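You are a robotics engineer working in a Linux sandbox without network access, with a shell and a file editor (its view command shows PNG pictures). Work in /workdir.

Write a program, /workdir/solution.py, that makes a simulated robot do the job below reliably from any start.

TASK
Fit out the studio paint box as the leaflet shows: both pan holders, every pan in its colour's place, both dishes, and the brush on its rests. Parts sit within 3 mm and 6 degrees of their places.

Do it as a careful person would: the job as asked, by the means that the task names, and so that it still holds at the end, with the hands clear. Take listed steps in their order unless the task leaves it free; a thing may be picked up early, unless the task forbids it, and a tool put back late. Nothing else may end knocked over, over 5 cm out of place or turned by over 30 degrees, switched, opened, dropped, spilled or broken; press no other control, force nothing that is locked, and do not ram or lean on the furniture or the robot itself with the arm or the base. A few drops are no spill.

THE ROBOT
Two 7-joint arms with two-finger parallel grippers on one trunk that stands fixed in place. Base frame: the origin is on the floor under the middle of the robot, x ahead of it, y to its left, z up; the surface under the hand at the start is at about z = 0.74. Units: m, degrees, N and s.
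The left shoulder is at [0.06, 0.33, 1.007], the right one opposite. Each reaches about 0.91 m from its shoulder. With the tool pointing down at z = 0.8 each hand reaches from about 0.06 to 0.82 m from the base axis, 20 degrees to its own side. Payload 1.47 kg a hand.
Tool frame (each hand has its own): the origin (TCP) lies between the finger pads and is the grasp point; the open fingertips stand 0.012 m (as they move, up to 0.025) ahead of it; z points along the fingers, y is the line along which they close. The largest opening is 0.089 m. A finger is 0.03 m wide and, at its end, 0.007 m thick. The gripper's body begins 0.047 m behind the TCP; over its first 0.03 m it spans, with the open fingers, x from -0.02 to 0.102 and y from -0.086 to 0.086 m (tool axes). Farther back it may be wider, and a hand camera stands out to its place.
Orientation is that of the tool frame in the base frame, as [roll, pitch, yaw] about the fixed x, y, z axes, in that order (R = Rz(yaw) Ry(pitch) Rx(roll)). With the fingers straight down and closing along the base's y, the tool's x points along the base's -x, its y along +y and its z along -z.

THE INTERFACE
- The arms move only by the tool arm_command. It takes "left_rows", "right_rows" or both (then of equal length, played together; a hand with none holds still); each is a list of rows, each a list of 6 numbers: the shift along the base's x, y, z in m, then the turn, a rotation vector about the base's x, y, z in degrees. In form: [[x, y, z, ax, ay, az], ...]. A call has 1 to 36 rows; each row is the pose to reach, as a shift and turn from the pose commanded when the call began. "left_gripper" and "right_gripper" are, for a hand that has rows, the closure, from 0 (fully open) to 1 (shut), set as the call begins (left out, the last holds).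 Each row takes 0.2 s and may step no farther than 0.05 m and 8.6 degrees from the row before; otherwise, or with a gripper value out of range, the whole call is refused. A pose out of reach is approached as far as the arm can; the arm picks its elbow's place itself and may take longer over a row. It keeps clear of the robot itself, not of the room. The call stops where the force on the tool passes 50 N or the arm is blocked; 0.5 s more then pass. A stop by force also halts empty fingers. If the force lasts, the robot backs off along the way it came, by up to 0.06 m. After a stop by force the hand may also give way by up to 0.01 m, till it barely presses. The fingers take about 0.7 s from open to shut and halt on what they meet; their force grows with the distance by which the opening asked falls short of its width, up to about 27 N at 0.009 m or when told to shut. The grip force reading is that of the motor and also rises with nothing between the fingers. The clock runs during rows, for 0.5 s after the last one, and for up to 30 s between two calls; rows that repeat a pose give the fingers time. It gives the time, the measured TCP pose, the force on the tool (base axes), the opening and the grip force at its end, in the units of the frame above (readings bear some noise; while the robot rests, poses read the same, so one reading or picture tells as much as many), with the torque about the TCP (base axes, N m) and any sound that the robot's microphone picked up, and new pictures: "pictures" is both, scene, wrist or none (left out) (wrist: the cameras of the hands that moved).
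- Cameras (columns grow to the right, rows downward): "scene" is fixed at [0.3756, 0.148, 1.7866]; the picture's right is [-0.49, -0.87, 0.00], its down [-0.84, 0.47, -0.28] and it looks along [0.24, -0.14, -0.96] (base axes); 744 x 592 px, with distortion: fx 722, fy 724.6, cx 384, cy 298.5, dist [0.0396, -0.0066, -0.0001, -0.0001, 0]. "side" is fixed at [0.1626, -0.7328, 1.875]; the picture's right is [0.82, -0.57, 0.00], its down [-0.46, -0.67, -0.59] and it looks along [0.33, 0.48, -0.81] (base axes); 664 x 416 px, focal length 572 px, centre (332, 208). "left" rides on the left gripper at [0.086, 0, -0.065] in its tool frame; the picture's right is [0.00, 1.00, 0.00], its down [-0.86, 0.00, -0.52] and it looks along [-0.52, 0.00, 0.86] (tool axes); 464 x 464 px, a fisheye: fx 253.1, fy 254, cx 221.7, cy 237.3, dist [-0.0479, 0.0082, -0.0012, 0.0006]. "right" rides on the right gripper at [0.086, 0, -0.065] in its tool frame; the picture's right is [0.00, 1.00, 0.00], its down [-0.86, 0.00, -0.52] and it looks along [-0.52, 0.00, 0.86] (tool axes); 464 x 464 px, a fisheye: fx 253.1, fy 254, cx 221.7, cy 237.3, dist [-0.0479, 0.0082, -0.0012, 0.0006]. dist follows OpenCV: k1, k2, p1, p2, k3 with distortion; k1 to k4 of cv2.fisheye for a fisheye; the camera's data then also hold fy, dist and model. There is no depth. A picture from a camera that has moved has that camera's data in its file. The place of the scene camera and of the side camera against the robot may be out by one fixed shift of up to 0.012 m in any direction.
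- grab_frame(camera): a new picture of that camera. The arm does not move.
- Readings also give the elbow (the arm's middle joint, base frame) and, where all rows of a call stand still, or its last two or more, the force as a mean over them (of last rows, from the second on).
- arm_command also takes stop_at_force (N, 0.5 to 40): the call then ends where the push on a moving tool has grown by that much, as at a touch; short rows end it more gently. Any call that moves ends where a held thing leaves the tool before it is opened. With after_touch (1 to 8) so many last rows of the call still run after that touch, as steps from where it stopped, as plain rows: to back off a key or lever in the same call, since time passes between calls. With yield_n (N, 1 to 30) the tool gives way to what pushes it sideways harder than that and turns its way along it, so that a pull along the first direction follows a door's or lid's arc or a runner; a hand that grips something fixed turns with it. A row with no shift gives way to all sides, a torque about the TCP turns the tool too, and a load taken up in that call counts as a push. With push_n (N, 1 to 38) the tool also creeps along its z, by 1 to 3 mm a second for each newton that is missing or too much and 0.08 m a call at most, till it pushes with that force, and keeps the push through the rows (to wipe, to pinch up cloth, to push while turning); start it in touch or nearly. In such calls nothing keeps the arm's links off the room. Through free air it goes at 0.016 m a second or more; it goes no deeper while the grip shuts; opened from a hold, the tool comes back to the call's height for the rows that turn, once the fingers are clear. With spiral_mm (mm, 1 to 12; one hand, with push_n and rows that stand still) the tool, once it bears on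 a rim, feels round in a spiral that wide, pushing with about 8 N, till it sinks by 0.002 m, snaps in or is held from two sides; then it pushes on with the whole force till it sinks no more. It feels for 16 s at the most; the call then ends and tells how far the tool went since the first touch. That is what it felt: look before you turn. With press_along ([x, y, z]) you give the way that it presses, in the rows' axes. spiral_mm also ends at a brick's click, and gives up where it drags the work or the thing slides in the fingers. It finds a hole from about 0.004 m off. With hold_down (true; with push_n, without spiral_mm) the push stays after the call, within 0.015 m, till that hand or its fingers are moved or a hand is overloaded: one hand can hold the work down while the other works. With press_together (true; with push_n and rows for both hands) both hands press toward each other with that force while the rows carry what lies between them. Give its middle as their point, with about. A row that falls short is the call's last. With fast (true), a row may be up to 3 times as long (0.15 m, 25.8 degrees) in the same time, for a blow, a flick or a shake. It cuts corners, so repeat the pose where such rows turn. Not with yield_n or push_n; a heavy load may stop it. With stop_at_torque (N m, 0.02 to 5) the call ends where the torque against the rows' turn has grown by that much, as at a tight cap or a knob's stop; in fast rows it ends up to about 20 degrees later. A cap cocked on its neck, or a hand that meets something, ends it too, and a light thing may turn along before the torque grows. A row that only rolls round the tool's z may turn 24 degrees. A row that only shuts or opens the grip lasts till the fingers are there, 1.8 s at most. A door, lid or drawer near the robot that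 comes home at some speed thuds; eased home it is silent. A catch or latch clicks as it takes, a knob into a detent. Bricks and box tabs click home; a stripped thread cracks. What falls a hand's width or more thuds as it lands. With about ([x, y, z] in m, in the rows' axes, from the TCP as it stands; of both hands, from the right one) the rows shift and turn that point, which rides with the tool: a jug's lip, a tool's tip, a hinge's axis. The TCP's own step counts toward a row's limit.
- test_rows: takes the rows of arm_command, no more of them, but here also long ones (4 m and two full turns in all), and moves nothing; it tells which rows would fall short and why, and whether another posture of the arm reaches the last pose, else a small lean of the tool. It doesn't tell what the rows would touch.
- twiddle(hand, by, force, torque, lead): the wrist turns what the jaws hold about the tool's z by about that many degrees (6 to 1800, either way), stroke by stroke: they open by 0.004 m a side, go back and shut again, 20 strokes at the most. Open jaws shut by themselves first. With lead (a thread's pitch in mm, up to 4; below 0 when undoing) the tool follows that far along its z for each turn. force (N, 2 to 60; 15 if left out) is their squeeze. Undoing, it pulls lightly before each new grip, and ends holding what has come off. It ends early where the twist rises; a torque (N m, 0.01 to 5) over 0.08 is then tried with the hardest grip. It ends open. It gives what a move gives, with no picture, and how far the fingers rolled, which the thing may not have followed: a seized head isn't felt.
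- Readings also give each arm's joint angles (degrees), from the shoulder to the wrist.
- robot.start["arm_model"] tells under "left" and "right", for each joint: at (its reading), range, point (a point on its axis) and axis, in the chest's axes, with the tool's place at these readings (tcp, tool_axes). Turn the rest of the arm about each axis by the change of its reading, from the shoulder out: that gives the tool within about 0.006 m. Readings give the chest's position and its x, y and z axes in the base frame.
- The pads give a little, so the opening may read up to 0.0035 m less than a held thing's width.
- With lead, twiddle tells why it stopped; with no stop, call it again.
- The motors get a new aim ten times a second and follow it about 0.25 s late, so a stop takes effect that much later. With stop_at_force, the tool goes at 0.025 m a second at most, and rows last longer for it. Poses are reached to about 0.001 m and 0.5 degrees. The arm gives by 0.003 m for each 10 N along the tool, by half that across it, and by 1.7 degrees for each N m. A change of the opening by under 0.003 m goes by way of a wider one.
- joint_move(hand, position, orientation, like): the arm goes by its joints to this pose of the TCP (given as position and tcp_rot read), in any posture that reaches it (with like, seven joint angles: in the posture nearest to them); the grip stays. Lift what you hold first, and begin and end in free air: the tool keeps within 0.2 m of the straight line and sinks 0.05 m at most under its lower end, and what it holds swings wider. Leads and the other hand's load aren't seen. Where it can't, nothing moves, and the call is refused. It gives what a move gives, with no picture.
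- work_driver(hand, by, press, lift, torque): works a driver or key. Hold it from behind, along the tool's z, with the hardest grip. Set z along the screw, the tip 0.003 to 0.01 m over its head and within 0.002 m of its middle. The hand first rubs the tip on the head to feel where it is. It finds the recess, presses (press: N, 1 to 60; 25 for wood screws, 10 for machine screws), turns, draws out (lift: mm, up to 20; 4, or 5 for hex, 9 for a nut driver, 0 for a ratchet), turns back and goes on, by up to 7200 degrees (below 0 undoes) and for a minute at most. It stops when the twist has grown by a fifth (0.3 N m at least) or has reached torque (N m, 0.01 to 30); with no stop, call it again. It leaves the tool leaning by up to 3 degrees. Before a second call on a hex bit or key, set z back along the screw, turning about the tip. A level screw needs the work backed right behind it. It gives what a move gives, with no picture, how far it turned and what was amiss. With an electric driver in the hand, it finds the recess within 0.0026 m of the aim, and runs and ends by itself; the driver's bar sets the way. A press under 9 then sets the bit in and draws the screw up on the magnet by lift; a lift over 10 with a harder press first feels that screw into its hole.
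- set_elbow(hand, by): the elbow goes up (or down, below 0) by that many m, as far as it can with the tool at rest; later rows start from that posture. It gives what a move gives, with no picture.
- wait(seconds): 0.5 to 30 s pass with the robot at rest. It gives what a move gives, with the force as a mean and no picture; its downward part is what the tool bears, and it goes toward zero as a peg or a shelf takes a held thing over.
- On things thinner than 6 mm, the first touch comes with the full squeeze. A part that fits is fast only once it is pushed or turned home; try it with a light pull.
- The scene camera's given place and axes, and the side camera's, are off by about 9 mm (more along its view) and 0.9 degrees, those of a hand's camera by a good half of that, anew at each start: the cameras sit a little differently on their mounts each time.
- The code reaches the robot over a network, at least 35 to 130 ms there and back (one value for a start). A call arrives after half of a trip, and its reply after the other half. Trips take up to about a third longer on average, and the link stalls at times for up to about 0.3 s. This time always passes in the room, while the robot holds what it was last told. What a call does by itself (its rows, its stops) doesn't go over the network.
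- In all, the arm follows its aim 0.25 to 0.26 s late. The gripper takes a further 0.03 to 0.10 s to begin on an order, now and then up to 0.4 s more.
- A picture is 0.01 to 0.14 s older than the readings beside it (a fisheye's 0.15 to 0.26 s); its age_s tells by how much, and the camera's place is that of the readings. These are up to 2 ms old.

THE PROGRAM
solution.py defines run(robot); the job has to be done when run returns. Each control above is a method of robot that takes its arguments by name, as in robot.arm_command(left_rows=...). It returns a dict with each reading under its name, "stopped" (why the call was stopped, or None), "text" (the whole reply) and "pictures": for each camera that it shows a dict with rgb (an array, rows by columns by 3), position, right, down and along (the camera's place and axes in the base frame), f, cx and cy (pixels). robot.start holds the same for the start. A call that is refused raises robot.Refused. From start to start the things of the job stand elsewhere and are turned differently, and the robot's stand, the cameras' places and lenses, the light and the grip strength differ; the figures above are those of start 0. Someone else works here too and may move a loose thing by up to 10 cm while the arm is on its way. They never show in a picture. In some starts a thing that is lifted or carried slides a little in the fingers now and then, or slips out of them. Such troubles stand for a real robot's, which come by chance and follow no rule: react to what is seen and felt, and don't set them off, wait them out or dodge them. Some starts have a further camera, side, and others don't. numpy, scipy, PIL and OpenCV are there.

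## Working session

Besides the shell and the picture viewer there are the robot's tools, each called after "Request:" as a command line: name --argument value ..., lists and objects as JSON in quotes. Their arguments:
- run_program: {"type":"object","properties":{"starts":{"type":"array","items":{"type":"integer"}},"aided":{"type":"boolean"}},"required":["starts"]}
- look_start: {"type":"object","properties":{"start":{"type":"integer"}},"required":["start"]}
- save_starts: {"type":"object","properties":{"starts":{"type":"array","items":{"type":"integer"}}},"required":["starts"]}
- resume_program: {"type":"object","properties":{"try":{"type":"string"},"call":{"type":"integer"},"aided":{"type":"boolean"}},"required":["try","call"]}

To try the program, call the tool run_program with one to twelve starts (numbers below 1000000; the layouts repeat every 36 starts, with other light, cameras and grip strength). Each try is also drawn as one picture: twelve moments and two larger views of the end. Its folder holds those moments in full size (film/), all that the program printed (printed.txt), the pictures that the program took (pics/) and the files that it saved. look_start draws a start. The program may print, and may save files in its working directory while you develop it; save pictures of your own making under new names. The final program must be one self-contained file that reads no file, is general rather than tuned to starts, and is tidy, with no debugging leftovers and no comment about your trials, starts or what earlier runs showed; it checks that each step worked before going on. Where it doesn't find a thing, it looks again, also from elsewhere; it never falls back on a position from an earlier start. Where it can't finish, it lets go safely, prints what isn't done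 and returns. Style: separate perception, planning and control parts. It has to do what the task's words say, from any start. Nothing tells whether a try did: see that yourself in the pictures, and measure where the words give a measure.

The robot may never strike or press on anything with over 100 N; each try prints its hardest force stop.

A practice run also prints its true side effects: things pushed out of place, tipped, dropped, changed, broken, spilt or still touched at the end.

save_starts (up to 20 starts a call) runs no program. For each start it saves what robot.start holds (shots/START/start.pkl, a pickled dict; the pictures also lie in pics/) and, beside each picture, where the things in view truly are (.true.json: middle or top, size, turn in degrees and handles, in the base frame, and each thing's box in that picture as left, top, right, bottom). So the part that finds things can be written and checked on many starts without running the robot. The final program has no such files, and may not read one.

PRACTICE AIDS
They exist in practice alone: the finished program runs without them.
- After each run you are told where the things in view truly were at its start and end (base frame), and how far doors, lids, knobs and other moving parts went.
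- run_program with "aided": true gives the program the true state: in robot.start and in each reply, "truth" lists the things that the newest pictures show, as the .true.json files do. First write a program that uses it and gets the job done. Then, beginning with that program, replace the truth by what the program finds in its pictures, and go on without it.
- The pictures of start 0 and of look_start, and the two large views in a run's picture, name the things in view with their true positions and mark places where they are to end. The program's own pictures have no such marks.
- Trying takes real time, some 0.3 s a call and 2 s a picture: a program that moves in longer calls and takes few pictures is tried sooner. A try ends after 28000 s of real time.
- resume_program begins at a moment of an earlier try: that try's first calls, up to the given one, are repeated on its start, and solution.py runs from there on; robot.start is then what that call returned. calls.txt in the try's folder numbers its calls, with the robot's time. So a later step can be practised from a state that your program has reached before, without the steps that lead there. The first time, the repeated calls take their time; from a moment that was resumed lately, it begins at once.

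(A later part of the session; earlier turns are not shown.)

View /workdir/runs/003_start19/pics/000_scene.png

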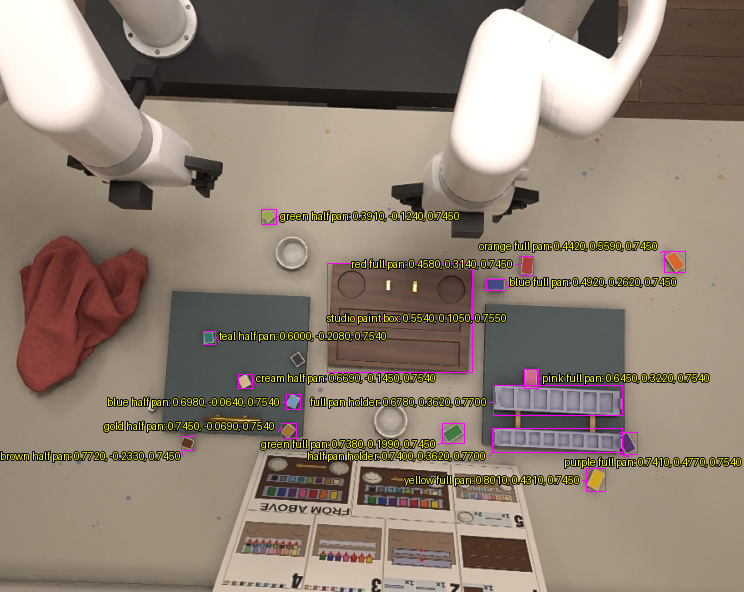

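```bash
cd /workdir; mkdir -p dev; cat > dev/xlib.py <<'E'
import numpy as np, pickle, time
from scipy.spatial.transform import Rotation as Rot
def Rz(d): return Rot.from_euler('z',d,degrees=True).as_matrix()
def Ry(d): return Rot.from_euler('y',d,degrees=True).as_matrix()
def Rx(d): return Rot.from_euler('x',d,degrees=True).as_matrix()
DOWN=np.diag([-1.,1.,-1.])
def tool(yaw=0,tilt=0,roll=0):
    # tilt>0 raises the camera
    return Rz(yaw)@DOWN@Ry(tilt)@Rx(roll)
class X:
    def __init__(s,robot):
        s.r=robot; s.last=robot.start; s.log=[('start',robot.start)]
    def pose(s,h):
        return np.array(s.last[h+'_position']),Rot.from_euler('xyz',s.last[h+'_tcp_rot'],degrees=True).as_matrix()
    def rec(s,tag,rep):
        s.last=rep; s.log.append((tag,rep)); return rep
    def go(s,h,p,R=None,grip=None,pic=None,tag='',step=0.04,hold=0,**kw):
        p0,R0=s.pose(h)
        if R is None: R=R0
        d=np.array(p)-p0; rv=np.degrees(Rot.from_matrix(R@R0.T).as_rotvec())
        n=int(max(1,np.ceil(np.linalg.norm(d)/step),np.ceil(np.linalg.norm(rv)/8)))
        rows=[[float(v) for v in np.r_[d,rv]*(i+1)/n] for i in range(n)]
        rows+= [rows[-1]]*hold
        a={h+'_rows':rows}; a.update(kw)
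        if grip is not None: a[h+'_gripper']=grip
        if pic: a['pictures']=pic
        t=time.time()
        rep=s.rec(tag,s.r.arm_command(**a))
        p1,R1=s.pose(h)
        print(tag,h,'err',np.round((p1-p)*1000,1),np.round(np.degrees(Rot.from_matrix(R1@R.T).as_rotvec()),2),'q',rep[h+'_joint angles'],'w',rep[h+'_gripper_width'],'F',rep[h+'_ft_force'],rep['stopped'],'t',rep['time_s'],'%.1fs'%(time.time()-t))
        return rep
    def snap(s,cam,tag=''):
        t=time.time(); rep=s.r.grab_frame(camera=cam); s.log.append((tag,rep)); return rep
    def save(s): pickle.dump(s.log,open('log.pkl','wb'))
E
cat > dev/x1.py <<'E'
def run(robot):
    import os; print(os.getcwd(), os.listdir('.'), os.path.exists('/workdir/dev/xlib.py'))
    x=X(robot)
    x.go('right',[0.35,-0.45,1.05],tool(0),tag='park')
    B=np.array([0.571,-0.046,0.76])
    def view(tag,target,yaw,tilt,dist,h='left',pic='wrist'):
        R=tool(yaw,tilt)
        al=R@np.array([-0.52,0,0.86]); cam=np.array(target)-al*dist
        p=cam-R@np.array([0.086,0,-0.065])
        x.go(h,p,R,pic=pic,tag=tag,hold=2)
    view('box0',B,0,0,0.25)
    print(x.last['text'])
    view('box1',B,0,0,0.17)
    view('box2',B,0,30,0.2)
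    view('box3',B,-60,20,0.2)
    view('box4',B,-120,20,0.2)
    view('box5',B,-180,20,0.2)
    view('box6',B,-180,30,0.15,pic='both')
    view('up',B+[0,0.1,0.1],-90,0,0.2)
    H=np.array([0.728,0.212,0.77])
    view('hold0',H,0,0,0.2)
    view('hold1',H+[-0.02,0,0],0,0,0.15)
    view('hold2',H,-90,0,0.16)
    view('leaf',[0.8,0,0.83],0,-20,0.25)
    print(x.snap('left').keys())
    print(robot.test_rows(left_rows=[[0.3,0,0,0,0,0],[0.5,0,0,0,0,0]]))
    x.save()
E
cat dev/xlib.py dev/x1.py > solution.py
```

```text
(no output)
```

Request:
run_program --starts '[0]' --aided true

```text
start 0: the program ran to its end; ended at 23 s after 15 calls; force stops 0; side effects: none; picture: runs/004_start0/film.png
truly, at the start (base frame, m): studio paint box middle [0.571, -0.046, 0.755], turned -93.0 degrees; full pan holder middle [0.728, 0.212, 0.77], turned -90.0 degrees; yellow full pan middle [0.866, 0.236, 0.745], turned -59.0 degrees; orange full pan middle [0.498, 0.241, 0.745], turned -38.0 degrees; red full pan middle [0.698, -0.073, 0.745], turned -17.0 degrees; pink full pan middle [0.678, 0.176, 0.754], turned 105.0 degrees; purple full pan middle [0.741, 0.387, 0.745], turned -47.0 degrees; blue full pan middle [0.497, 0.382, 0.745], turned -136.0 degrees; green full pan middle [0.532, 0.305, 0.745], turned -59.0 degrees; half pan holder middle [0.79, 0.212, 0.77], turned -90.0 degrees; cream half pan middle [0.737, -0.411, 0.754], turned 92.0 degrees; gold half pan middle [0.768, -0.091, 0.745], turned -87.0 degrees; brown half pan middle [0.739, 0.033, 0.745], turned 18.0 degrees; green half pan middle [0.727, -0.206, 0.754], turned -19.0 degrees; teal half pan middle [0.558, -0.216, 0.749], turned 118.0 degrees; blue half pan middle [0.696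, -0.457, 0.745], turned -144.0 degrees
truly, at the end (base frame, m): studio paint box middle [0.571, -0.046, 0.755], turned -93.0 degrees; full pan holder middle [0.728, 0.212, 0.77], turned -90.0 degrees; yellow full pan middle [0.866, 0.236, 0.745], turned -59.0 degrees; orange full pan middle [0.498, 0.241, 0.745], turned -38.0 degrees; red full pan middle [0.698, -0.073, 0.745], turned -17.0 degrees; pink full pan middle [0.678, 0.176, 0.754], turned 105.0 degrees; purple full pan middle [0.741, 0.387, 0.745], turned -47.0 degrees; blue full pan middle [0.497, 0.382, 0.745], turned -136.0 degrees; green full pan middle [0.532, 0.305, 0.745], turned -59.0 degrees; half pan holder middle [0.79, 0.212, 0.77], turned -90.0 degrees; cream half pan middle [0.737, -0.411, 0.754], turned 92.0 degrees; gold half pan middle [0.768, -0.091, 0.745], turned -87.0 degrees; brown half pan middle [0.739, 0.033, 0.745], turned 18.0 degrees; green half pan middle [0.727, -0.206, 0.754], turned -19.0 degrees; teal half pan middle [0.558, -0.216, 0.749], turned 118.0 degrees; blue half pan middle [0.696, -0.457, 0.745], turned -144.0 degrees
re)', 'left hand would fall short': 'row 1, 2 (row 1: the arm is stretched; short by 0.245 m and 0.0 degrees; no clear posture reaches the last pose from here)', 'truth': [{'name': 'studio paint box', 'centre': [0.571, -0.046, 0.755], 'size': [0.232, 0.168, 0.03], 'yaw': -93.0, 'tilt': 0, 'foot_top_z': [0.74, 0.77]}, {'name': 'full pan holder', 'centre': [0.728, 0.212, 0.77], 'size': [0.2, 0.038, 0.022], 'yaw': -90.0, 'tilt': 0, 'foot_top_z': [0.759, 0.781]}, {'name': 'yellow full pan', 'centre': [0.866, 0.236, 0.745], 'size': [0.019, 0.03, 0.01], 'yaw': -59.0, 'tilt': 0, 'foot_top_z': [0.74, 0.75]}, {'name': 'orange full pan', 'centre': [0.498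, 0.241, 0.745], 'size': [0.019, 0.03, 0.01], 'yaw': -38.0, 'tilt': 0, 'foot_top_z': [0.74, 0.75]}, {'name': 'red full pan', 'centre': [0.698, -0.073, 0.745], 'size': [0.019, 0.03, 0.01], 'yaw': -17.0, 'tilt': 0, 'foot_top_z': [0.74, 0.75]}, {'name': 'pink full pan', 'centre': [0.678, 0.176, 0.754], 'size': [0.019, 0.03, 0.01], 'yaw': 105.0, 'tilt': 0, 'foot_top_z': [0.749, 0.759]}, {'name': 'purple full pan', 'centre': [0.741, 0.387, 0.745], 'size': [0.019, 0.03, 0.01], 'yaw': -47.0, 'tilt': 0, 'foot_top_z': [0.74, 0.75]}, {'name': 'blue full pan', 'centre': [0.497, 0.382, 0.745], 'size': [0.019, 0.03, 0.01], 'yaw': -136.0, 'tilt': 0, 'foot_top_z': [0.74, 0.75]}, {'name': 'green full pan', 'centre': [0.532, 0.305, 0.745], 'size': [0.019, 0.03, 0.01], 'yaw': -59.0, 'tilt': 0, 'foot_top_z': [0.74, 0.75]}, {'name': 'half pan holder', 'centre': [0.79, 0.212, 0.77], 'size': [0.2, 0.027, 0.022], 'yaw': -90.0, 'tilt': 0, 'foot_top_z': [0.759, 0.781]}, {'name': 'cream half pan', 'centre': [0.737, -0.411, 0.754], 'size': [0.016, 0.019, 0.01], 'yaw': 92.0, 'tilt': 0, 'foot_top_z': [0.749, 0.759]}, {'name': 'gold half pan', 'centre': [0.768, -0.091, 0.745], 'size': [0.016, 0.019, 0.01], 'yaw': -87.0, 'tilt': 0, 'foot_top_z': [0.74, 0.75]}, {'name': 'brown half pan', 'centre': [0.739, 0.033, 0.745], 'size': [0.016, 0.019, 0.01], 'yaw': 18.0, 'tilt': 0, 'foot_top_z': [0.74, 0.75]}, {'name': 'green half pan', 'centre': [0.727, -0.206, 0.754], 'size': [0.016, 0.019, 0.01], 'yaw': -19.0, 'tilt': 0, 'foot_top_z': [0.749, 0.759]}, {'name': 'teal half pan', 'centre': [0.558, -0.216, 0.749], 'size': [0.016, 0.019, 0.01], 'yaw': 118.0, 'tilt': 90, 'foot_top_z': [0.74, 0.759]}, {'name': 'blue half pan', 'centre': [0.696, -0.457, 0.745], 'size': [0.016, 0.019, 0.01], 'yaw': -144.0, 'tilt': 0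, 'foot_top_z': [0.74, 0.75]}], 'pictures': {}}
```

```bash
cd /workdir/runs/004_start0; ls . pics | head -70 | tr '\n' ' '; cut -c1-260 printed.txt | head -50; cat calls.txt | cut -c1-150 | head -5
cat > /workdir/dev/mont.py <<'E'
import sys,cv2,numpy as np
def mont(ims,cols,out,k=1,labels=None):
    ims=[cv2.resize(i,None,fx=k,fy=k,interpolation=cv2.INTER_CUBIC) if k!=1 else i.copy() for i in ims]
    H=max(i.shape[0] for i in ims);W=max(i.shape[1] for i in ims)
    rows=(len(ims)+cols-1)//cols
    c=np.zeros((rows*H,cols*W,3),np.uint8)
    for n,i in enumerate(ims):
        if i.ndim==2: i=cv2.cvtColor(i,cv2.COLOR_GRAY2BGR)
        y,x=n//cols*H,n%cols*W; c[y:y+i.shape[0],x:x+i.shape[1]]=i
        if labels: cv2.putText(c,str(labels[n]),(x+4,y+16),0,0.55,(0,255,255),1,cv2.LINE_AA)
    cv2.imwrite(out,c)
if __name__=='__main__':
    out,cols,k=sys.argv[1],int(sys.argv[2]),float(sys.argv[3]); fs=sys.argv[4:]
    mont([cv2.imread(f) for f in fs],cols,out,k,[f.split('/')[-1][:-4] for f in fs])
E
python3 /workdir/dev/mont.py /workdir/v/a.png 4 1 $(ls pics/*left.png | tail -n +2 | head -12)
```

```text
.: calls.txt film film.png log.pkl pics printed.txt solution.py  pics: 000_left.json 000_left.png 000_right.json 000_right.png 000_scene.json 000_scene.png 000_side.json 000_side.png 002_left.json 002_left.png 004_left.json 004_left.png 005_left.json 005_left.png 006_left.json 006_left.png 007_left.json 007_left.png 008_left.json 008_left.png 010_left.json 010_left.png 010_scene.json 010_scene.png 011_left.json 011_left.png 012_left.json 012_left.png 014_left.json 014_left.png 015_left.json 015_left.png 016_left.json 016_left.png 018_left.json 018_left.png /workdir/runs/004_start0 ['.link', 'solution.py', 'printed.txt', 'pics'] True
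park right err [-0.7  0.5 -0.7] [-0. -0.  0.] q [54.7, -60.7, -45.8, 129.4, -39.3, 99.2, -159.5] w 0.0888 F [-0.6, 0.0, 0.0] None t 2.7 1.1s
box0 left err [-0.8 -0.7 -0.1] [0. 0. 0.] q [55.2, 29.2, -20.6, 88.9, 11.0, 64.0, -147.8] w 0.0891 F [0.1, 1.1, 0.0] None t 5.1 1.6s
time_s: 5.1
left_position: [0.5262, -0.0467, 0.9099]
left_tcp_rot: [180.0, 0.0, -180.0]
left_ft_force: [0.1, 1.1, 0.0]
left_mean force: [0.42, -0.51, -0.29]
left_moment: [-0.02, 0.0, 0.02]
left_gripper_width: 0.0891
left_finger_force: 0.0
left_joint angles: [55.2, 29.2, -20.6, 88.9, 11.0, 64.0, -147.8]
left_elbow: [0.1814, 0.1887, 1.2397]
right_position: [0.3493, -0.4491, 1.0495]
right_tcp_rot: [-180.0, 0.0, -180.0]
right_ft_force: [-0.2, -0.2, -0.1]
right_mean force: [0.07, 0.19, -0.05]
right_moment: [-0.03, 0.02, -0.03]
right_gripper_width: 0.0888
right_finger_force: 0.1
right_joint angles: [54.7, -60.7, -45.7, 129.4, -39.2, 99.2, -159.4]
right_elbow: [-0.0486, -0.5462, 1.1829]
left joints allow a turn about the tool's z of: [30.0, -350.0]
chest position: [-0.0, 0.0, 1.007]
chest axes: [[1.0, 0.0, 0.0], [0.0, 1.0, 0.0], [0.0, 0.0, 1.0]]
box1 left err [1.1 1.2 2. ] [0. 0. 0.] q [50.9, 40.4, -19.9, 82.5, 14.8, 59.7, -152.0] w 0.0891 F [-0.1, 1.0, -0.7] None t 6.7 1.4s
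box2 left err [-16.3   0.   -9. ] [ 1.00e-02 -1.26e+01  1.00e-01] q [34.9, 67.9, -12.3, 29.0, 19.9, 98.9, -150.8] w 0.0891 F [0.3, -0.9, 0.1] None t 8.0 1.3s
box3 left err [ 10.4  17.1 -13.7] [-1.41 -2.32 57.59] q [33.8, 73.1, -12.0, 19.0, 19.6, 103.7, -151.7] w 0.0891 F [-0.2, 0.1, -0.5] None t 8.8 1.0s
box4 left err [ 27.2  18.1 -12.8] [ -2.75  -1.39 113.68] q [34.3, 72.4, -11.9, 20.1, 18.6, 103.8, -155.3] w 0.0891 F [0.0, 0.7, -0.9] None t 9.6 1.1s
box5 left err [ 35.9   2.1 -13. ] [ -4.01   0.35 169.96] q [34.3, 73.0, -10.4, 18.8, 16.3, 104.6, -158.4] w 0.0891 F [1.1, -1.2, -1.4] None t 10.4 1.2s
box6 left err [49.1  3.2 39.1] [-17.98   1.66 157.38] q [36.1, 73.2, -10.3, 18.8, 12.1, 105.4, -168.3] w 0.0891 F [-0.1, -0.5, 0.0] None t 11.4 2.0s
up left err [  2.1 -50.5 -51.2] [ 7.16  3.79 29.87] q [-8.2, 82.8, 107.3, 70.9, -86.1, 116.3, -175.1] w 0.0891 F [-0.3, 0.9, -0.3] None t 14.1 1.7s
hold0 left err [2.7 0.  1.3] [-0.   0.1  0.1] q [-24.6, 86.9, 106.2, 63.3, -94.5, 105.9, -141.3] w 0.0891 F [-0.5, -0.3, 0.1] None t 17.4 1.8s
hold1 left err [-0.7  0.9  0.5] [-0.2 -0.3  0.1] q [-26.2, 91.1, 104.4, 66.2, -97.0, 102.3, -140.8] w 0.0891 F [0.1, -0.4, -0.2] None t 18.8 1.2s
hold2 left err [-8.2  2.8 -6.5] [-2.30e-01 -1.00e-02  5.63e+01] q [-25.8, 84.8, 95.2, 63.7, -87.6, 96.7, -175.4] w 0.0891 F [0.2, -0.1, -0.2] None t 20.5 1.4s
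leaf left err [-1.1  1.1 -0.2] [-0.09 -0.    0.17] q [-6.4, 74.6, 95.4, 63.2, -95.5, 90.8, -123.0] w 0.0891 F [-1.0, -0.2, 0.3] None t 22.9 1.5s
dict_keys(['stopped', 'text', 'taken', 'truth', 'pictures'])
{'stopped': None, 'text': 'left hand would fall short: row 1, 2 (row 1: the arm is stretched; short by 0.245 m and 0.0 degrees; no clear posture reaches the last pose from here)', 'left hand would fall short': 'row 1, 2 (row 1: the arm is stretched; short by 0
1 2.7 s arm_command
2 5.1 s arm_command
3 6.7 s arm_command
4 8.0 s arm_command
5 8.8 s arm_command
```

View /workdir/v/a.png

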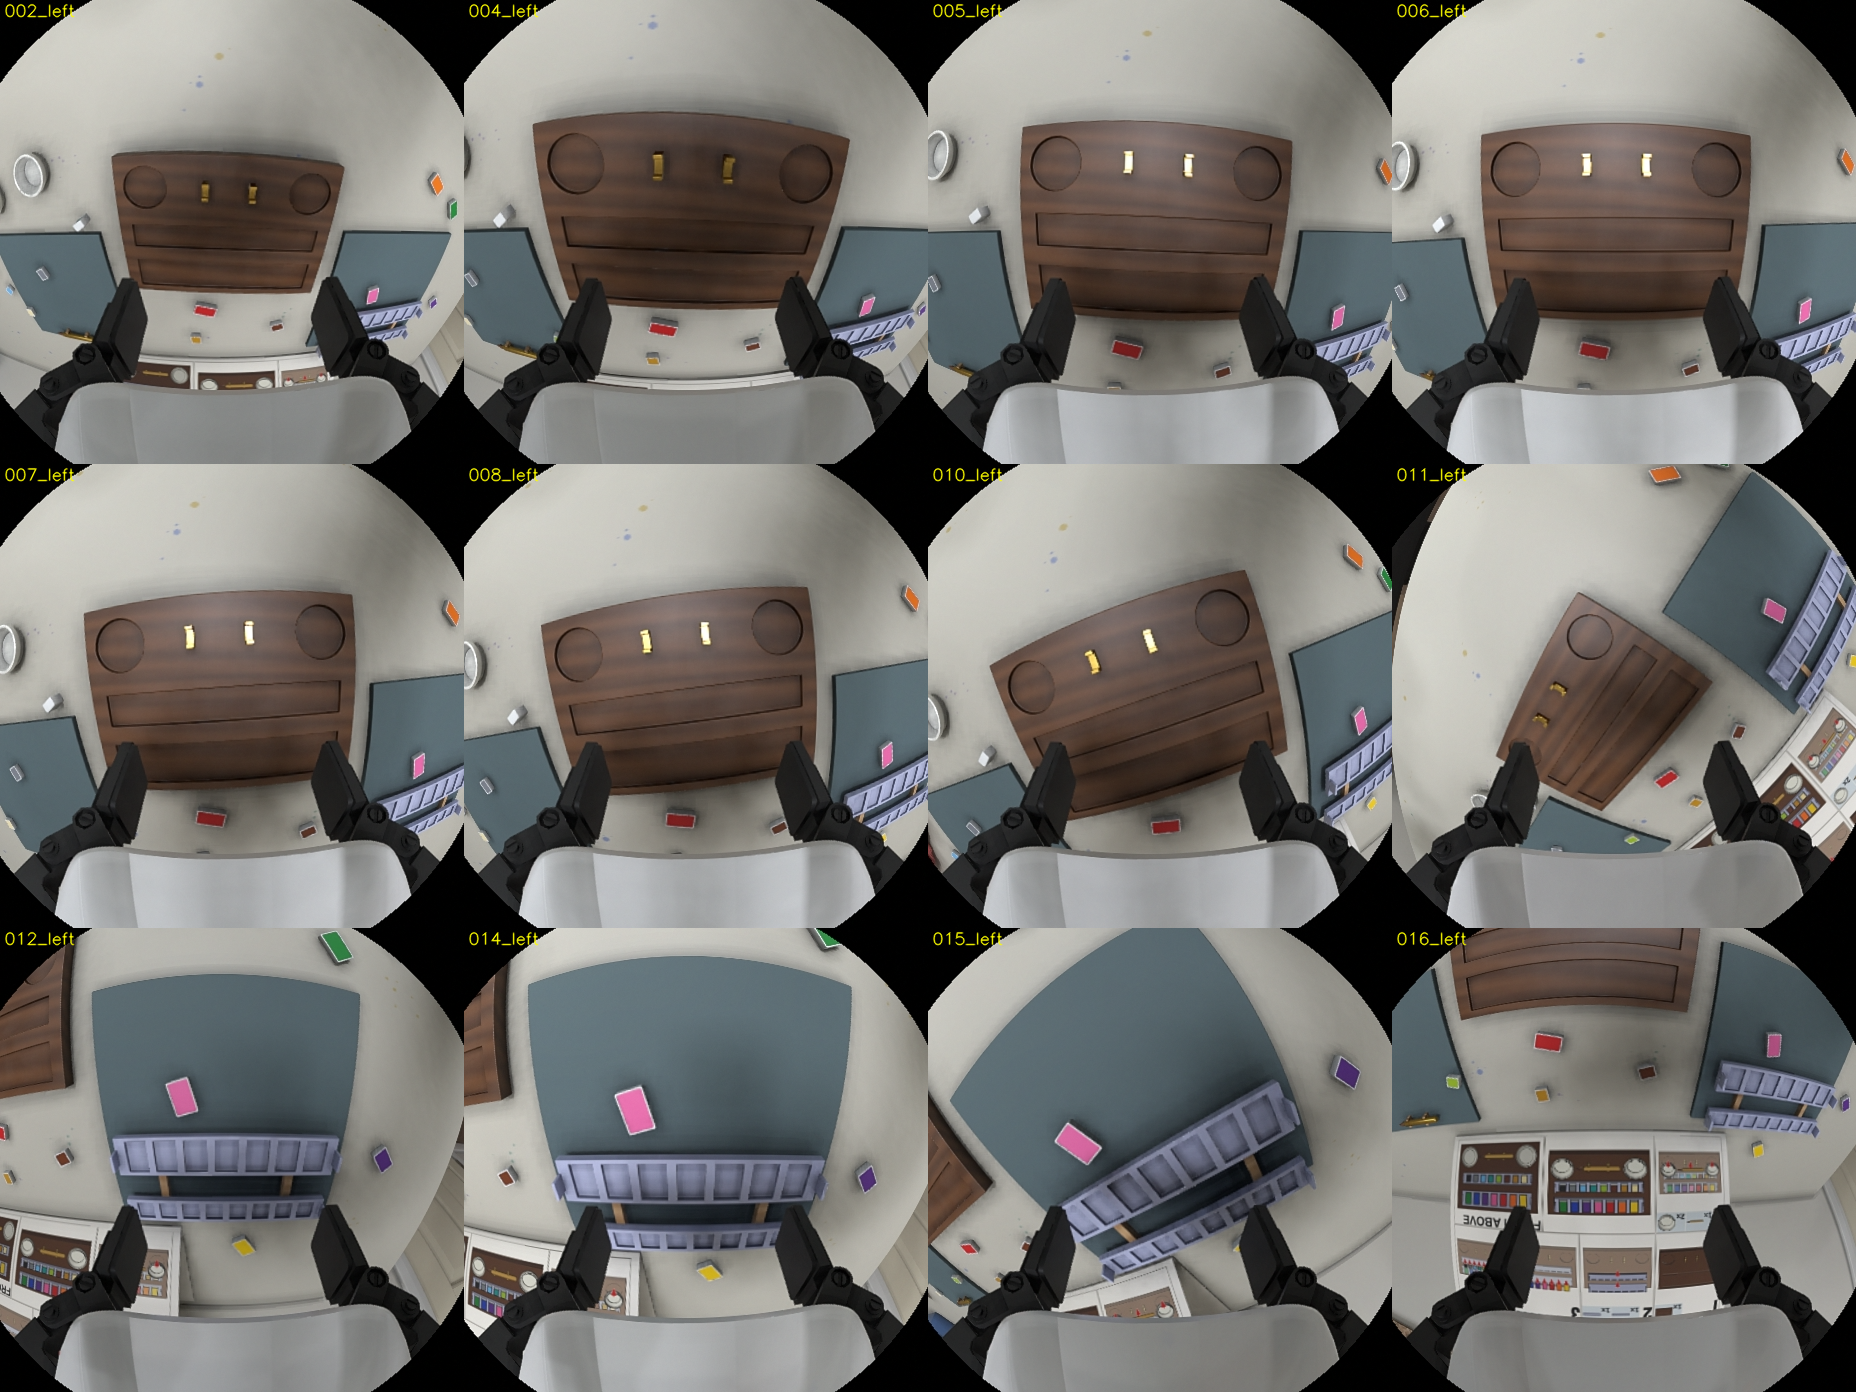

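```bash
cd /workdir; python3 - <<'E'
import cv2
a=cv2.imread('runs/004_start0/pics/014_left.png')[140:370,70:400]
cv2.imwrite('v/a.png',cv2.resize(a,None,fx=4,fy=4,interpolation=cv2.INTER_CUBIC))
import pickle,numpy as np
from scipy.spatial.transform import Rotation as Rot
log=pickle.load(open('runs/004_start0/log.pkl','rb'))
st=log[0][1]
def fk(m,q,chest):
    R=np.eye(3);t=np.zeros(3)
    for i in range(7):
        Ri=Rot.from_rotvec(np.radians(q[i]-m['at'][i])*np.array(m['axis'][i])/np.linalg.norm(m['axis'][i])).as_matrix()
        p=np.array(m['point'][i]); t=t+R@(p-Ri@p); R=R@Ri
    return R@np.array(m['tcp'])+t+chest,R@np.array(m['tool_axes']).T
for tag,r in log:
    if 'left_position' not in r: continue
    for h in ['left']:
        p,R=fk(st['arm_model'][h],r[h+'_joint angles'],np.array(r['chest position']))
        Rm=Rot.from_euler('xyz',r[h+'_tcp_rot'],degrees=True).as_matrix()
        s=''
        if h in r['pictures']:
            c=r['pictures'][h]; Rc=np.array([c['right'],c['down'],c['along']]).T
            s=(np.round(Rm.T@(c['position']-np.array(r[h+'_position']))*1000,2),np.round(Rot.from_matrix(Rm.T@Rc).as_euler('xyz',degrees=True),2),c['age_s'])
        print(tag,np.round((p-r[h+'_position'])*1000,1),np.round(np.degrees(Rot.from_matrix(R@Rm.T).as_rotvec()),2),*s)
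print([ (t,[x['name'] for x in r['truth']]) for t,r in log[2:4]])
print(log[4][1]['text'][-400:]); print(log[4][1].keys())
E
```

```text
start [ 0.2 -0.1  0.8] [-0.02 -0.09  0.05] [ 86.3  -0.6 -65.1] [-3.116e+01  4.000e-02  8.990e+01] 0.193
park [ 0.2 -0.   0.8] [-0.02 -0.09  0.05]
box0 [-0.   0.5 -0.3] [0.06 0.07 0.04] [ 86.2  -0.5 -65.1] [-31.14   0.1   89.91] 0.181
box1 [ 0.2  0.5 -0.1] [0.01 0.01 0.1 ] [ 86.4  -0.9 -65.2] [-3.116e+01  6.000e-02  8.991e+01] 0.198
box2 [-0.3 -0.6 -0.4] [-0.02 -0.02 -0.03] [ 86.65  -0.79 -65.17] [-3.120e+01  5.000e-02  8.988e+01] 0.199
box3 [-0.2 -0.   0.2] [ 0.03 -0.01 -0.09] [ 86.58  -0.84 -65.19] [-3.116e+01  2.000e-02  8.995e+01] 0.176
box4 [ 0.1 -0.2  0. ] [-0.06  0.06  0.02] [ 86.05  -0.67 -65.25] [-3.112e+01  2.000e-02  8.989e+01] 0.196
box5 [-0.2 -0.3  0.3] [-0.08  0.01 -0.09] [ 86.41  -0.77 -65.15] [-3.118e+01  1.000e-02  8.996e+01] 0.173
box6 [ 0.1 -0.  -0.2] [-0.02  0.02  0.03] [ 86.11  -0.65 -65.18] [-3.107e+01  2.000e-02  8.992e+01] 0.192
up [-0.4 -0.3  0.2] [-0.    0.01 -0.03] [ 85.67  -0.43 -64.99] [-3.110e+01  2.000e-02  8.993e+01] 0.18
hold0 [-0.1  0.4 -0. ] [-0.04 -0.01  0.07] [ 86.31  -0.55 -64.95] [-3.120e+01  2.000e-02  8.989e+01] 0.187
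hold1 [ 0.1 -0.2 -0.2] [-0.01 -0.04  0.02] [ 86.26  -0.68 -65.05] [-3.119e+01  5.000e-02  8.996e+01] 0.204
hold2 [0.2 0.2 0.4] [ 0.01 -0.07  0.01] [ 85.97  -0.27 -65.2 ] [-3.113e+01  6.000e-02  8.989e+01] 0.177
leaf [0.1 0.  0.3] [ 0.03 -0.06 -0.03] [ 86.01  -0.55 -65.14] [-3.115e+01  2.000e-02  8.999e+01] 0.19
[('box0', ['studio paint box', 'full pan holder', 'yellow full pan', 'orange full pan', 'red full pan', 'pink full pan', 'purple full pan', 'blue full pan', 'green full pan', 'half pan holder', 'cream half pan', 'gold half pan', 'brown half pan', 'green half pan', 'teal half pan', 'blue half pan']), ('box1', ['studio paint box', 'full pan holder', 'yellow full pan', 'orange full pan', 'red full pan', 'pink full pan', 'purple full pan', 'blue full pan', 'green full pan', 'half pan holder', 'cream half pan', 'gold half pan', 'brown half pan', 'green half pan', 'teal half pan', 'blue half pan'])]
179.9]
right_ft_force: [0.8, 0.3, 0.4]
right_moment: [0.01, 0.02, 0.0]
right_gripper_width: 0.0888
right_finger_force: 0.1
right_joint angles: [54.7, -60.7, -45.7, 129.4, -39.2, 99.2, -159.4]
right_elbow: [-0.0486, -0.5462, 1.1829]
left joints allow a turn about the tool's z of: [20.0, -330.0]
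chest position: [-0.0, 0.0, 1.007]
chest axes: [[1.0, 0.0001, 0.0], [-0.0001, 1.0, 0.0], [0.0, 0.0, 1.0]]
dict_keys(['stopped', 'text', 'time_s', 'left_position', 'left_tcp_rot', 'left_ft_force', 'left_moment', 'left_gripper_width', 'left_finger_force', 'left_joint angles', 'left_elbow', 'left hand out of reach, approached as far as the arm can', 'right_position', 'right_tcp_rot', 'right_ft_force', 'right_moment', 'right_gripper_width', 'right_finger_force', 'right_joint angles', 'right_elbow', "left joints allow a turn about the tool's z of", 'chest position', 'chest axes', 'truth', 'pictures'])
```

View /workdir/v/a.png

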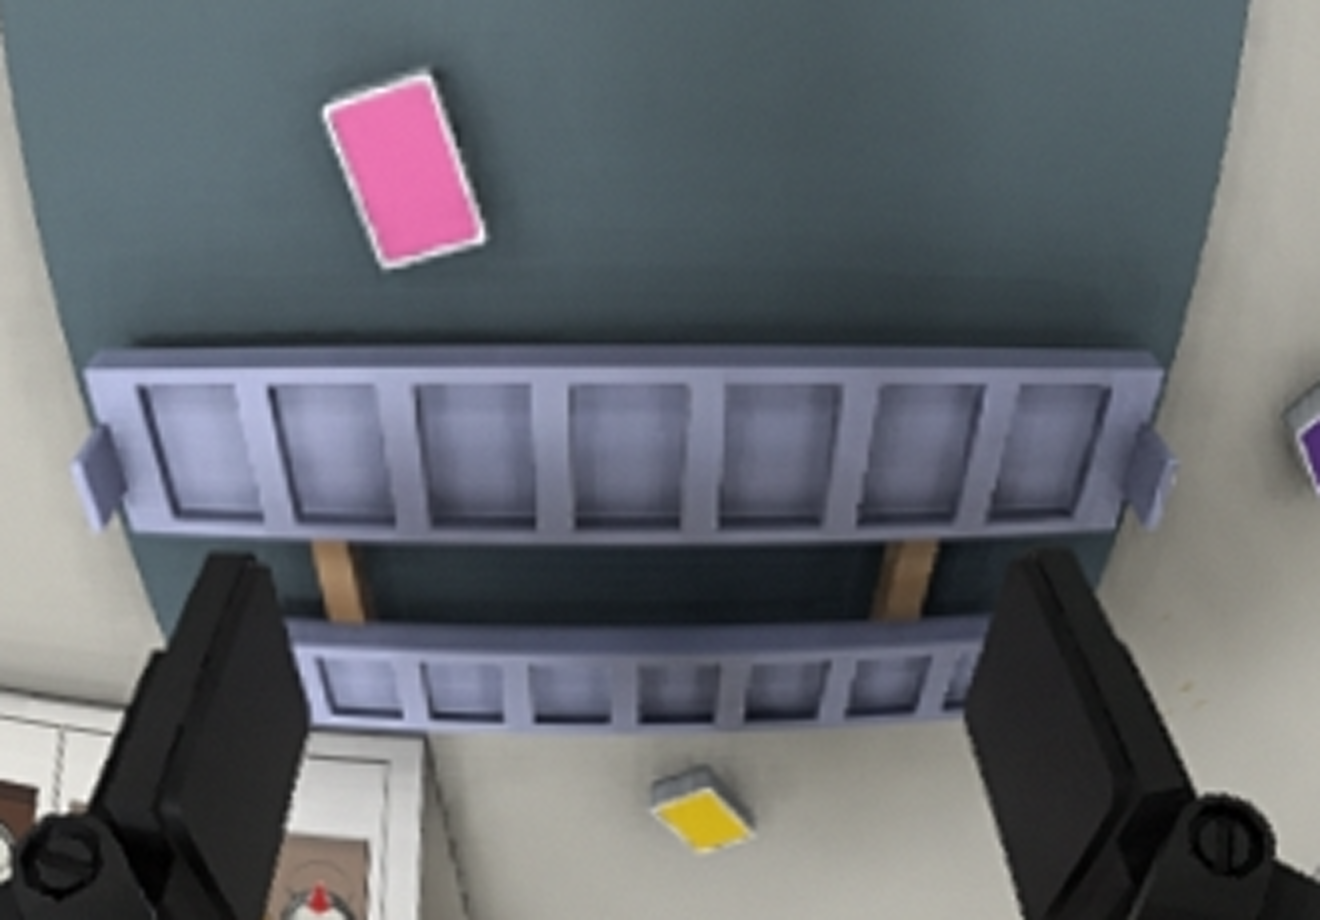

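```bash
cd /workdir; cat >> dev/xlib.py <<'E'
SH={'left':np.array([0.06,0.33,1.007]),'right':np.array([0.06,-0.33,1.007])}
def az(h,p): return np.degrees(np.arctan2(p[1]-SH[h][1],p[0]-SH[h][0]))
def jm(x,h,p,yaw,tilt=0,tag='jm'):
    R=tool(yaw,tilt); a=az(h,p); q7=(-180-a+yaw+180)%360-180
    like=[-a if h=='left' else a,0,0,100,0,80,q7]
    rep=x.rec(tag,x.r.joint_move(hand=h,position=[float(v) for v in p],orientation=[float(v) for v in Rot.from_matrix(R).as_euler('xyz',degrees=True)],like=[float(v) for v in like]))
    print(tag,h,np.round((np.array(rep[h+'_position'])-p)*1000,1),rep[h+'_joint angles'],rep['time_s'],rep['stopped'])
def view(x,h,tag,target,yaw,tilt,dist,pic='wrist',roll=0):
    R=tool(yaw,tilt,roll)
    al=R@np.array([-0.52,0,0.86]); cam=np.array(target)-al*dist
    p=cam-R@np.array([0.086,0,-0.065])
    x.go(h,p,R,pic=pic,tag=tag,hold=1)
E
cat > dev/x2.py <<'E'
def run(robot):
    x=X(robot)
    jm(x,'right',np.array([0.3,-0.5,0.98]),150)
    jm(x,'left',np.array([0.45,0.1,0.95]),150)
    B=np.array([0.462,0.038,0.76])
    for i,(yaw,tilt,d) in enumerate([(150,0,0.2),(200,0,0.2),(250,10,0.2),(200,30,0.2),(150,30,0.17),(100,30,0.2),(50,10,0.2),(100,-15,0.22),(150,-15,0.22)]):
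        view(x,'left','box%d'%i,B,yaw,tilt,d)
    view(x,'left','boxn0',B+[0.07,0.03,0],150,10,0.16)
    view(x,'left','boxn1',B+[-0.07,0.03,0],150,10,0.16)
    view(x,'left','boxn2',B+[0,0.055,0.01],180,-15,0.16)
    x.go('left',[0.35,0.35,0.85],tool(180),tag='free')
    p0=x.pose('left')[0]; c=np.zeros(3)
    for d in [(1,0,0),(0,1,0),(0,0,-1),(-0.5,0.5,0),(0.3,0,0),(0,-0.3,0),(0,0,0),(0,0,-10),(0,0,10),(0,0,-30),(0,0,30),(30,0,0),(-30,0,0),(2,2,0)]:
        c+=d
        r=x.rec('small',robot.arm_command(left_rows=[[v/1000 for v in d]+[0,0,0]]))
        print(d,np.round((np.array(r['left_position'])-p0)*1000-c,2),r['left_tcp_rot'],r['time_s'])
    for g in [0,0.3,0.5,0.65,0.8,1.0]:
        x.go('left',[0.35,0.35,0.78],tool(180),grip=g,tag='g%.2f'%g,hold=4,pic='wrist')
        x.go('left',[0.35,0.35,0.74],tool(180),tag='touch',step=0.002,stop_at_force=3)
        print('   z',x.last['left_position'],x.last['left_gripper_width'],x.last['left_finger_force'],x.last['stopped'])
    print(x.last['text'])
    x.go('left',[0.35,0.35,0.95],tool(180),tag='up',grip=0)
    H=np.array([0.71,0.312,0.77])
    view(x,'left','h0',H,150,30,0.22)
    view(x,'left','h1',H+[-0.03,0,0],100,10,0.17)
    view(x,'left','h2',H+[-0.03,0.06,0],90,-10,0.17)
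    view(x,'left','h3',H+[-0.03,0,0],180,25,0.18)
    view(x,'left','h4',H+[-0.03,0,0],260,10,0.17)
    x.go('left',[0.5,0.35,0.95],tool(180),tag='up')
    x.go('left',[0.42,0.08,0.93],tool(180),tag='show')
    x.go('right',[0.40,-0.3,0.95],tool(180),tag='r')
    # right camera looks at the left gripper
    for i,(yaw,g) in enumerate([(180,0),(180,0.7),(90,0.7),(90,0),(135,0.7)]):
        x.go('left',[0.42,0.08,0.93],tool(yaw),grip=g,hold=3,tag='show')
        if i==0:
            x.go('right',[0.42,-0.3,0.95],tool(90),tag='r')
            x.go('right',[0.42,-0.13,0.92],tool(90,-45),tag='r')
        x.snap('right','grip%d'%i)
    x.go('left',[0.35,0.4,0.98],tool(180),tag='park',grip=0)
    x.go('right',[0.5,-0.25,0.93],tool(150),tag='r')
    D=np.array([0.73,-0.19,0.76])
    view(x,'right','d0',D+[-0.03,0,0],90,0,0.2)
    view(x,'right','d1',D+[-0.0,0,0],90,0,0.15)
    view(x,'right','d2',D+[-0.0,0.08,0],90,0,0.16)
    view(x,'right','d3',D+[-0.06,0,0],180,20,0.2)
    view(x,'right','d4',D+[-0.0,0,0],270,0,0.17)
    view(x,'right','d5',D+[-0.0,0,0],320,-10,0.18)
    x.save()
E
cat dev/xlib.py dev/x2.py > solution.py
```

```text
(no output)
```

Request:
run_program --starts '[1]'

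```text
start 1: the program ran to its end; ended at 133 s after 70 calls; force stops 0; side effects: none; picture: runs/005_start1/film.png
truly, at the start (base frame, m): studio paint box middle [0.462, 0.038, 0.755], turned 177.0 degrees; full pan holder middle [0.678, 0.312, 0.77], turned -90.0 degrees; yellow full pan middle [0.751, 0.086, 0.745], turned -17.0 degrees; orange full pan middle [0.612, 0.467, 0.745], turned 121.0 degrees; red full pan middle [0.388, 0.179, 0.745], turned -118.0 degrees; pink full pan middle [0.672, 0.172, 0.745], turned 33.0 degrees; purple full pan middle [0.745, 0.166, 0.745], turned 70.0 degrees; blue full pan middle [0.452, 0.478, 0.745], turned -152.0 degrees; green full pan middle [0.675, 0.06, 0.745], turned -69.0 degrees; half pan holder middle [0.74, 0.312, 0.77], turned -90.0 degrees; cream half pan middle [0.53, -0.229, 0.754], turned -57.0 degrees; gold half pan middle [0.676, -0.145, 0.754], turned 91.0 degrees; brown half pan middle [0.639, -0.32, 0.754], turned 155.0 degrees; green half pan middle [0.479, -0.14, 0.745], turned 11.0 degrees; teal half pan middle [0.687, -0.256, 0.754], turned 142.0 degrees; blue half pan middle [0.709, -0.315, 0.754], turned -44.0 degrees
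truly, at the end (base frame, m): studio paint box middle [0.462, 0.038, 0.755], turned 177.0 degrees; full pan holder middle [0.678, 0.312, 0.77], turned -90.0 degrees; yellow full pan middle [0.751, 0.086, 0.745], turned -17.0 degrees; orange full pan middle [0.612, 0.467, 0.745], turned 121.0 degrees; red full pan middle [0.388, 0.179, 0.745], turned -118.0 degrees; pink full pan middle [0.672, 0.172, 0.745], turned 33.0 degrees; purple full pan middle [0.745, 0.166, 0.745], turned 70.0 degrees; blue full pan middle [0.452, 0.478, 0.745], turned -152.0 degrees; green full pan middle [0.675, 0.06, 0.745], turned -69.0 degrees; half pan holder middle [0.74, 0.312, 0.77], turned -90.0 degrees; cream half pan middle [0.53, -0.229, 0.754], turned -57.0 degrees; gold half pan middle [0.676, -0.145, 0.754], turned 91.0 degrees; brown half pan middle [0.639, -0.32, 0.754], turned 155.0 degrees; green half pan middle [0.479, -0.14, 0.745], turned 11.0 degrees; teal half pan middle [0.687, -0.256, 0.754], turned 142.0 degrees; blue half pan middle [0.709, -0.315, 0.754], turned -44.0 degrees
left err [1.4 0.1 0.6] [-0.3  0.  -0.5] q [-6.4, -4.2, 3.6, 124.5, 0.7, 59.7, -3.6] w 0.0887 F [-1.1, 0.9, -0.3] None t 91.6 1.3s
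show left err [ 1.6  1.5 -1.5] [0.  0.  0.2] q [10.1, -3.6, 24.0, 127.3, 1.8, 56.1, 33.2] w 0.0887 F [0.6, -0.5, 0.1] None t 94.6 1.1s
r right err [-0.7 -0.1  0.3] [ 0.1 -0.2  0.1] q [28.6, -26.3, -21.5, 143.3, -10.6, 61.7, 14.1] w 0.0889 F [0.3, 0.4, 1.1] None t 97.2 1.4s
show left err [-1.1  0.6 -0.6] [0.  0.  0.2] q [10.3, -4.1, 24.2, 127.6, 2.0, 56.2, 33.4] w 0.0887 F [0.6, -0.3, 0.0] None t 98.6 0.5s
r right err [ 0.3  0.4 -0.8] [0.2 0.1 0.1] q [14.3, -19.9, -8.9, 139.7, -3.3, 60.1, 97.5] w 0.0889 F [0.2, -0.1, -0.5] None t 102.4 1.4s
r right err [ 0.4 -0.7  0.9] [-0.3  0.  -0.2] q [29.9, -11.4, -18.9, 145.0, 55.5, 51.2, 62.8] w 0.0889 F [-1.0, 0.6, -0.5] None t 104.3 1.2s
show left err [-0.1 -0.3  0.5] [-0.   0.  -0.1] q [10.3, -3.8, 24.2, 127.1, 1.9, 56.4, 33.2] w 0.0272 F [-0.2, -1.2, 0.1] None t 105.8 0.5s
show left err [-0.8 -1.1  0.3] [ 0.  -0.   0.2] q [13.8, -3.8, 20.9, 127.2, 1.6, 56.3, -56.1] w 0.0272 F [-0.1, 0.0, -0.1] None t 109.6 1.4s
show left err [-1.  -0.3  0.3] [-0.  -0.1 -0.2] q [13.8, -3.9, 20.8, 127.4, 1.6, 56.3, -56.5] w 0.0881 F [-1.2, 0.3, -0.3] None t 111.1 0.5s
show left err [0.8 0.1 0. ] [0.07 0.07 0.1 ] q [12.4, -3.6, 22.0, 127.1, 1.6, 56.4, -11.5] w 0.0265 F [0.9, -0.1, 1.2] None t 113.6 0.9s
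park left err [-1.7 -0.6 -2.6] [-0.  -0.3 -0.1] q [-11.6, -35.7, -1.7, 146.9, -1.0, 68.5, -12.7] w 0.0889 F [0.2, -0.6, 0.8] None t 116.9 1.2s
r right err [-0.9 -0.5 -1.3] [-0.11  0.41  0.3 ] q [27.3, -1.7, -16.9, 125.3, -0.6, 56.8, 40.4] w 0.0889 F [0.1, 0.4, 0.0] None t 119.5 1.3s
d0 right err [0.8 1.4 0.7] [-0.1 -0.3 -0.1] q [25.9, 43.5, -22.5, 73.8, 16.6, 65.7, 92.4] w 0.0889 F [-0.5, 0.2, 0.8] None t 121.9 1.6s
d1 right err [ 1.2 -0.3  1. ] [-0.1  0.1 -0.1] q [23.6, 55.2, -20.4, 59.8, 17.9, 67.8, 94.7] w 0.0889 F [0.5, -0.8, -0.3] None t 123.1 1.3s
d2 right err [-2.3  0.2 -0.3] [-0.   0.1  0. ] q [27.0, 60.6, -19.2, 48.4, 17.5, 73.2, 102.1] w 0.0889 F [0.2, 0.7, -0.5] None t 124.3 1.4s
d3 right err [ 1.3 -0.1  0.8] [ 0.28  0.2  -0.1 ] q [23.3, 21.8, -9.6, 113.1, -2.9, 26.2, 17.4] w 0.0889 F [0.0, 0.2, 0.7] None t 127.7 2.3s
d4 right err [ 1.3 -0.6 -1.1] [ 0.  -0.1  0.2] q [5.6, 52.6, 11.5, 60.2, -9.9, 67.9, -73.9] w 0.0889 F [1.0, -1.3, 0.1] None t 130.9 2.3s
d5 right err [ 0.1  0.5 -0.4] [ 0.28  0.03 -0.07] q [3.7, 43.5, 17.2, 77.5, -23.8, 56.8, -111.6] w 0.0889 F [-0.4, -0.2, -0.2] None t 133.2 1.8s
```

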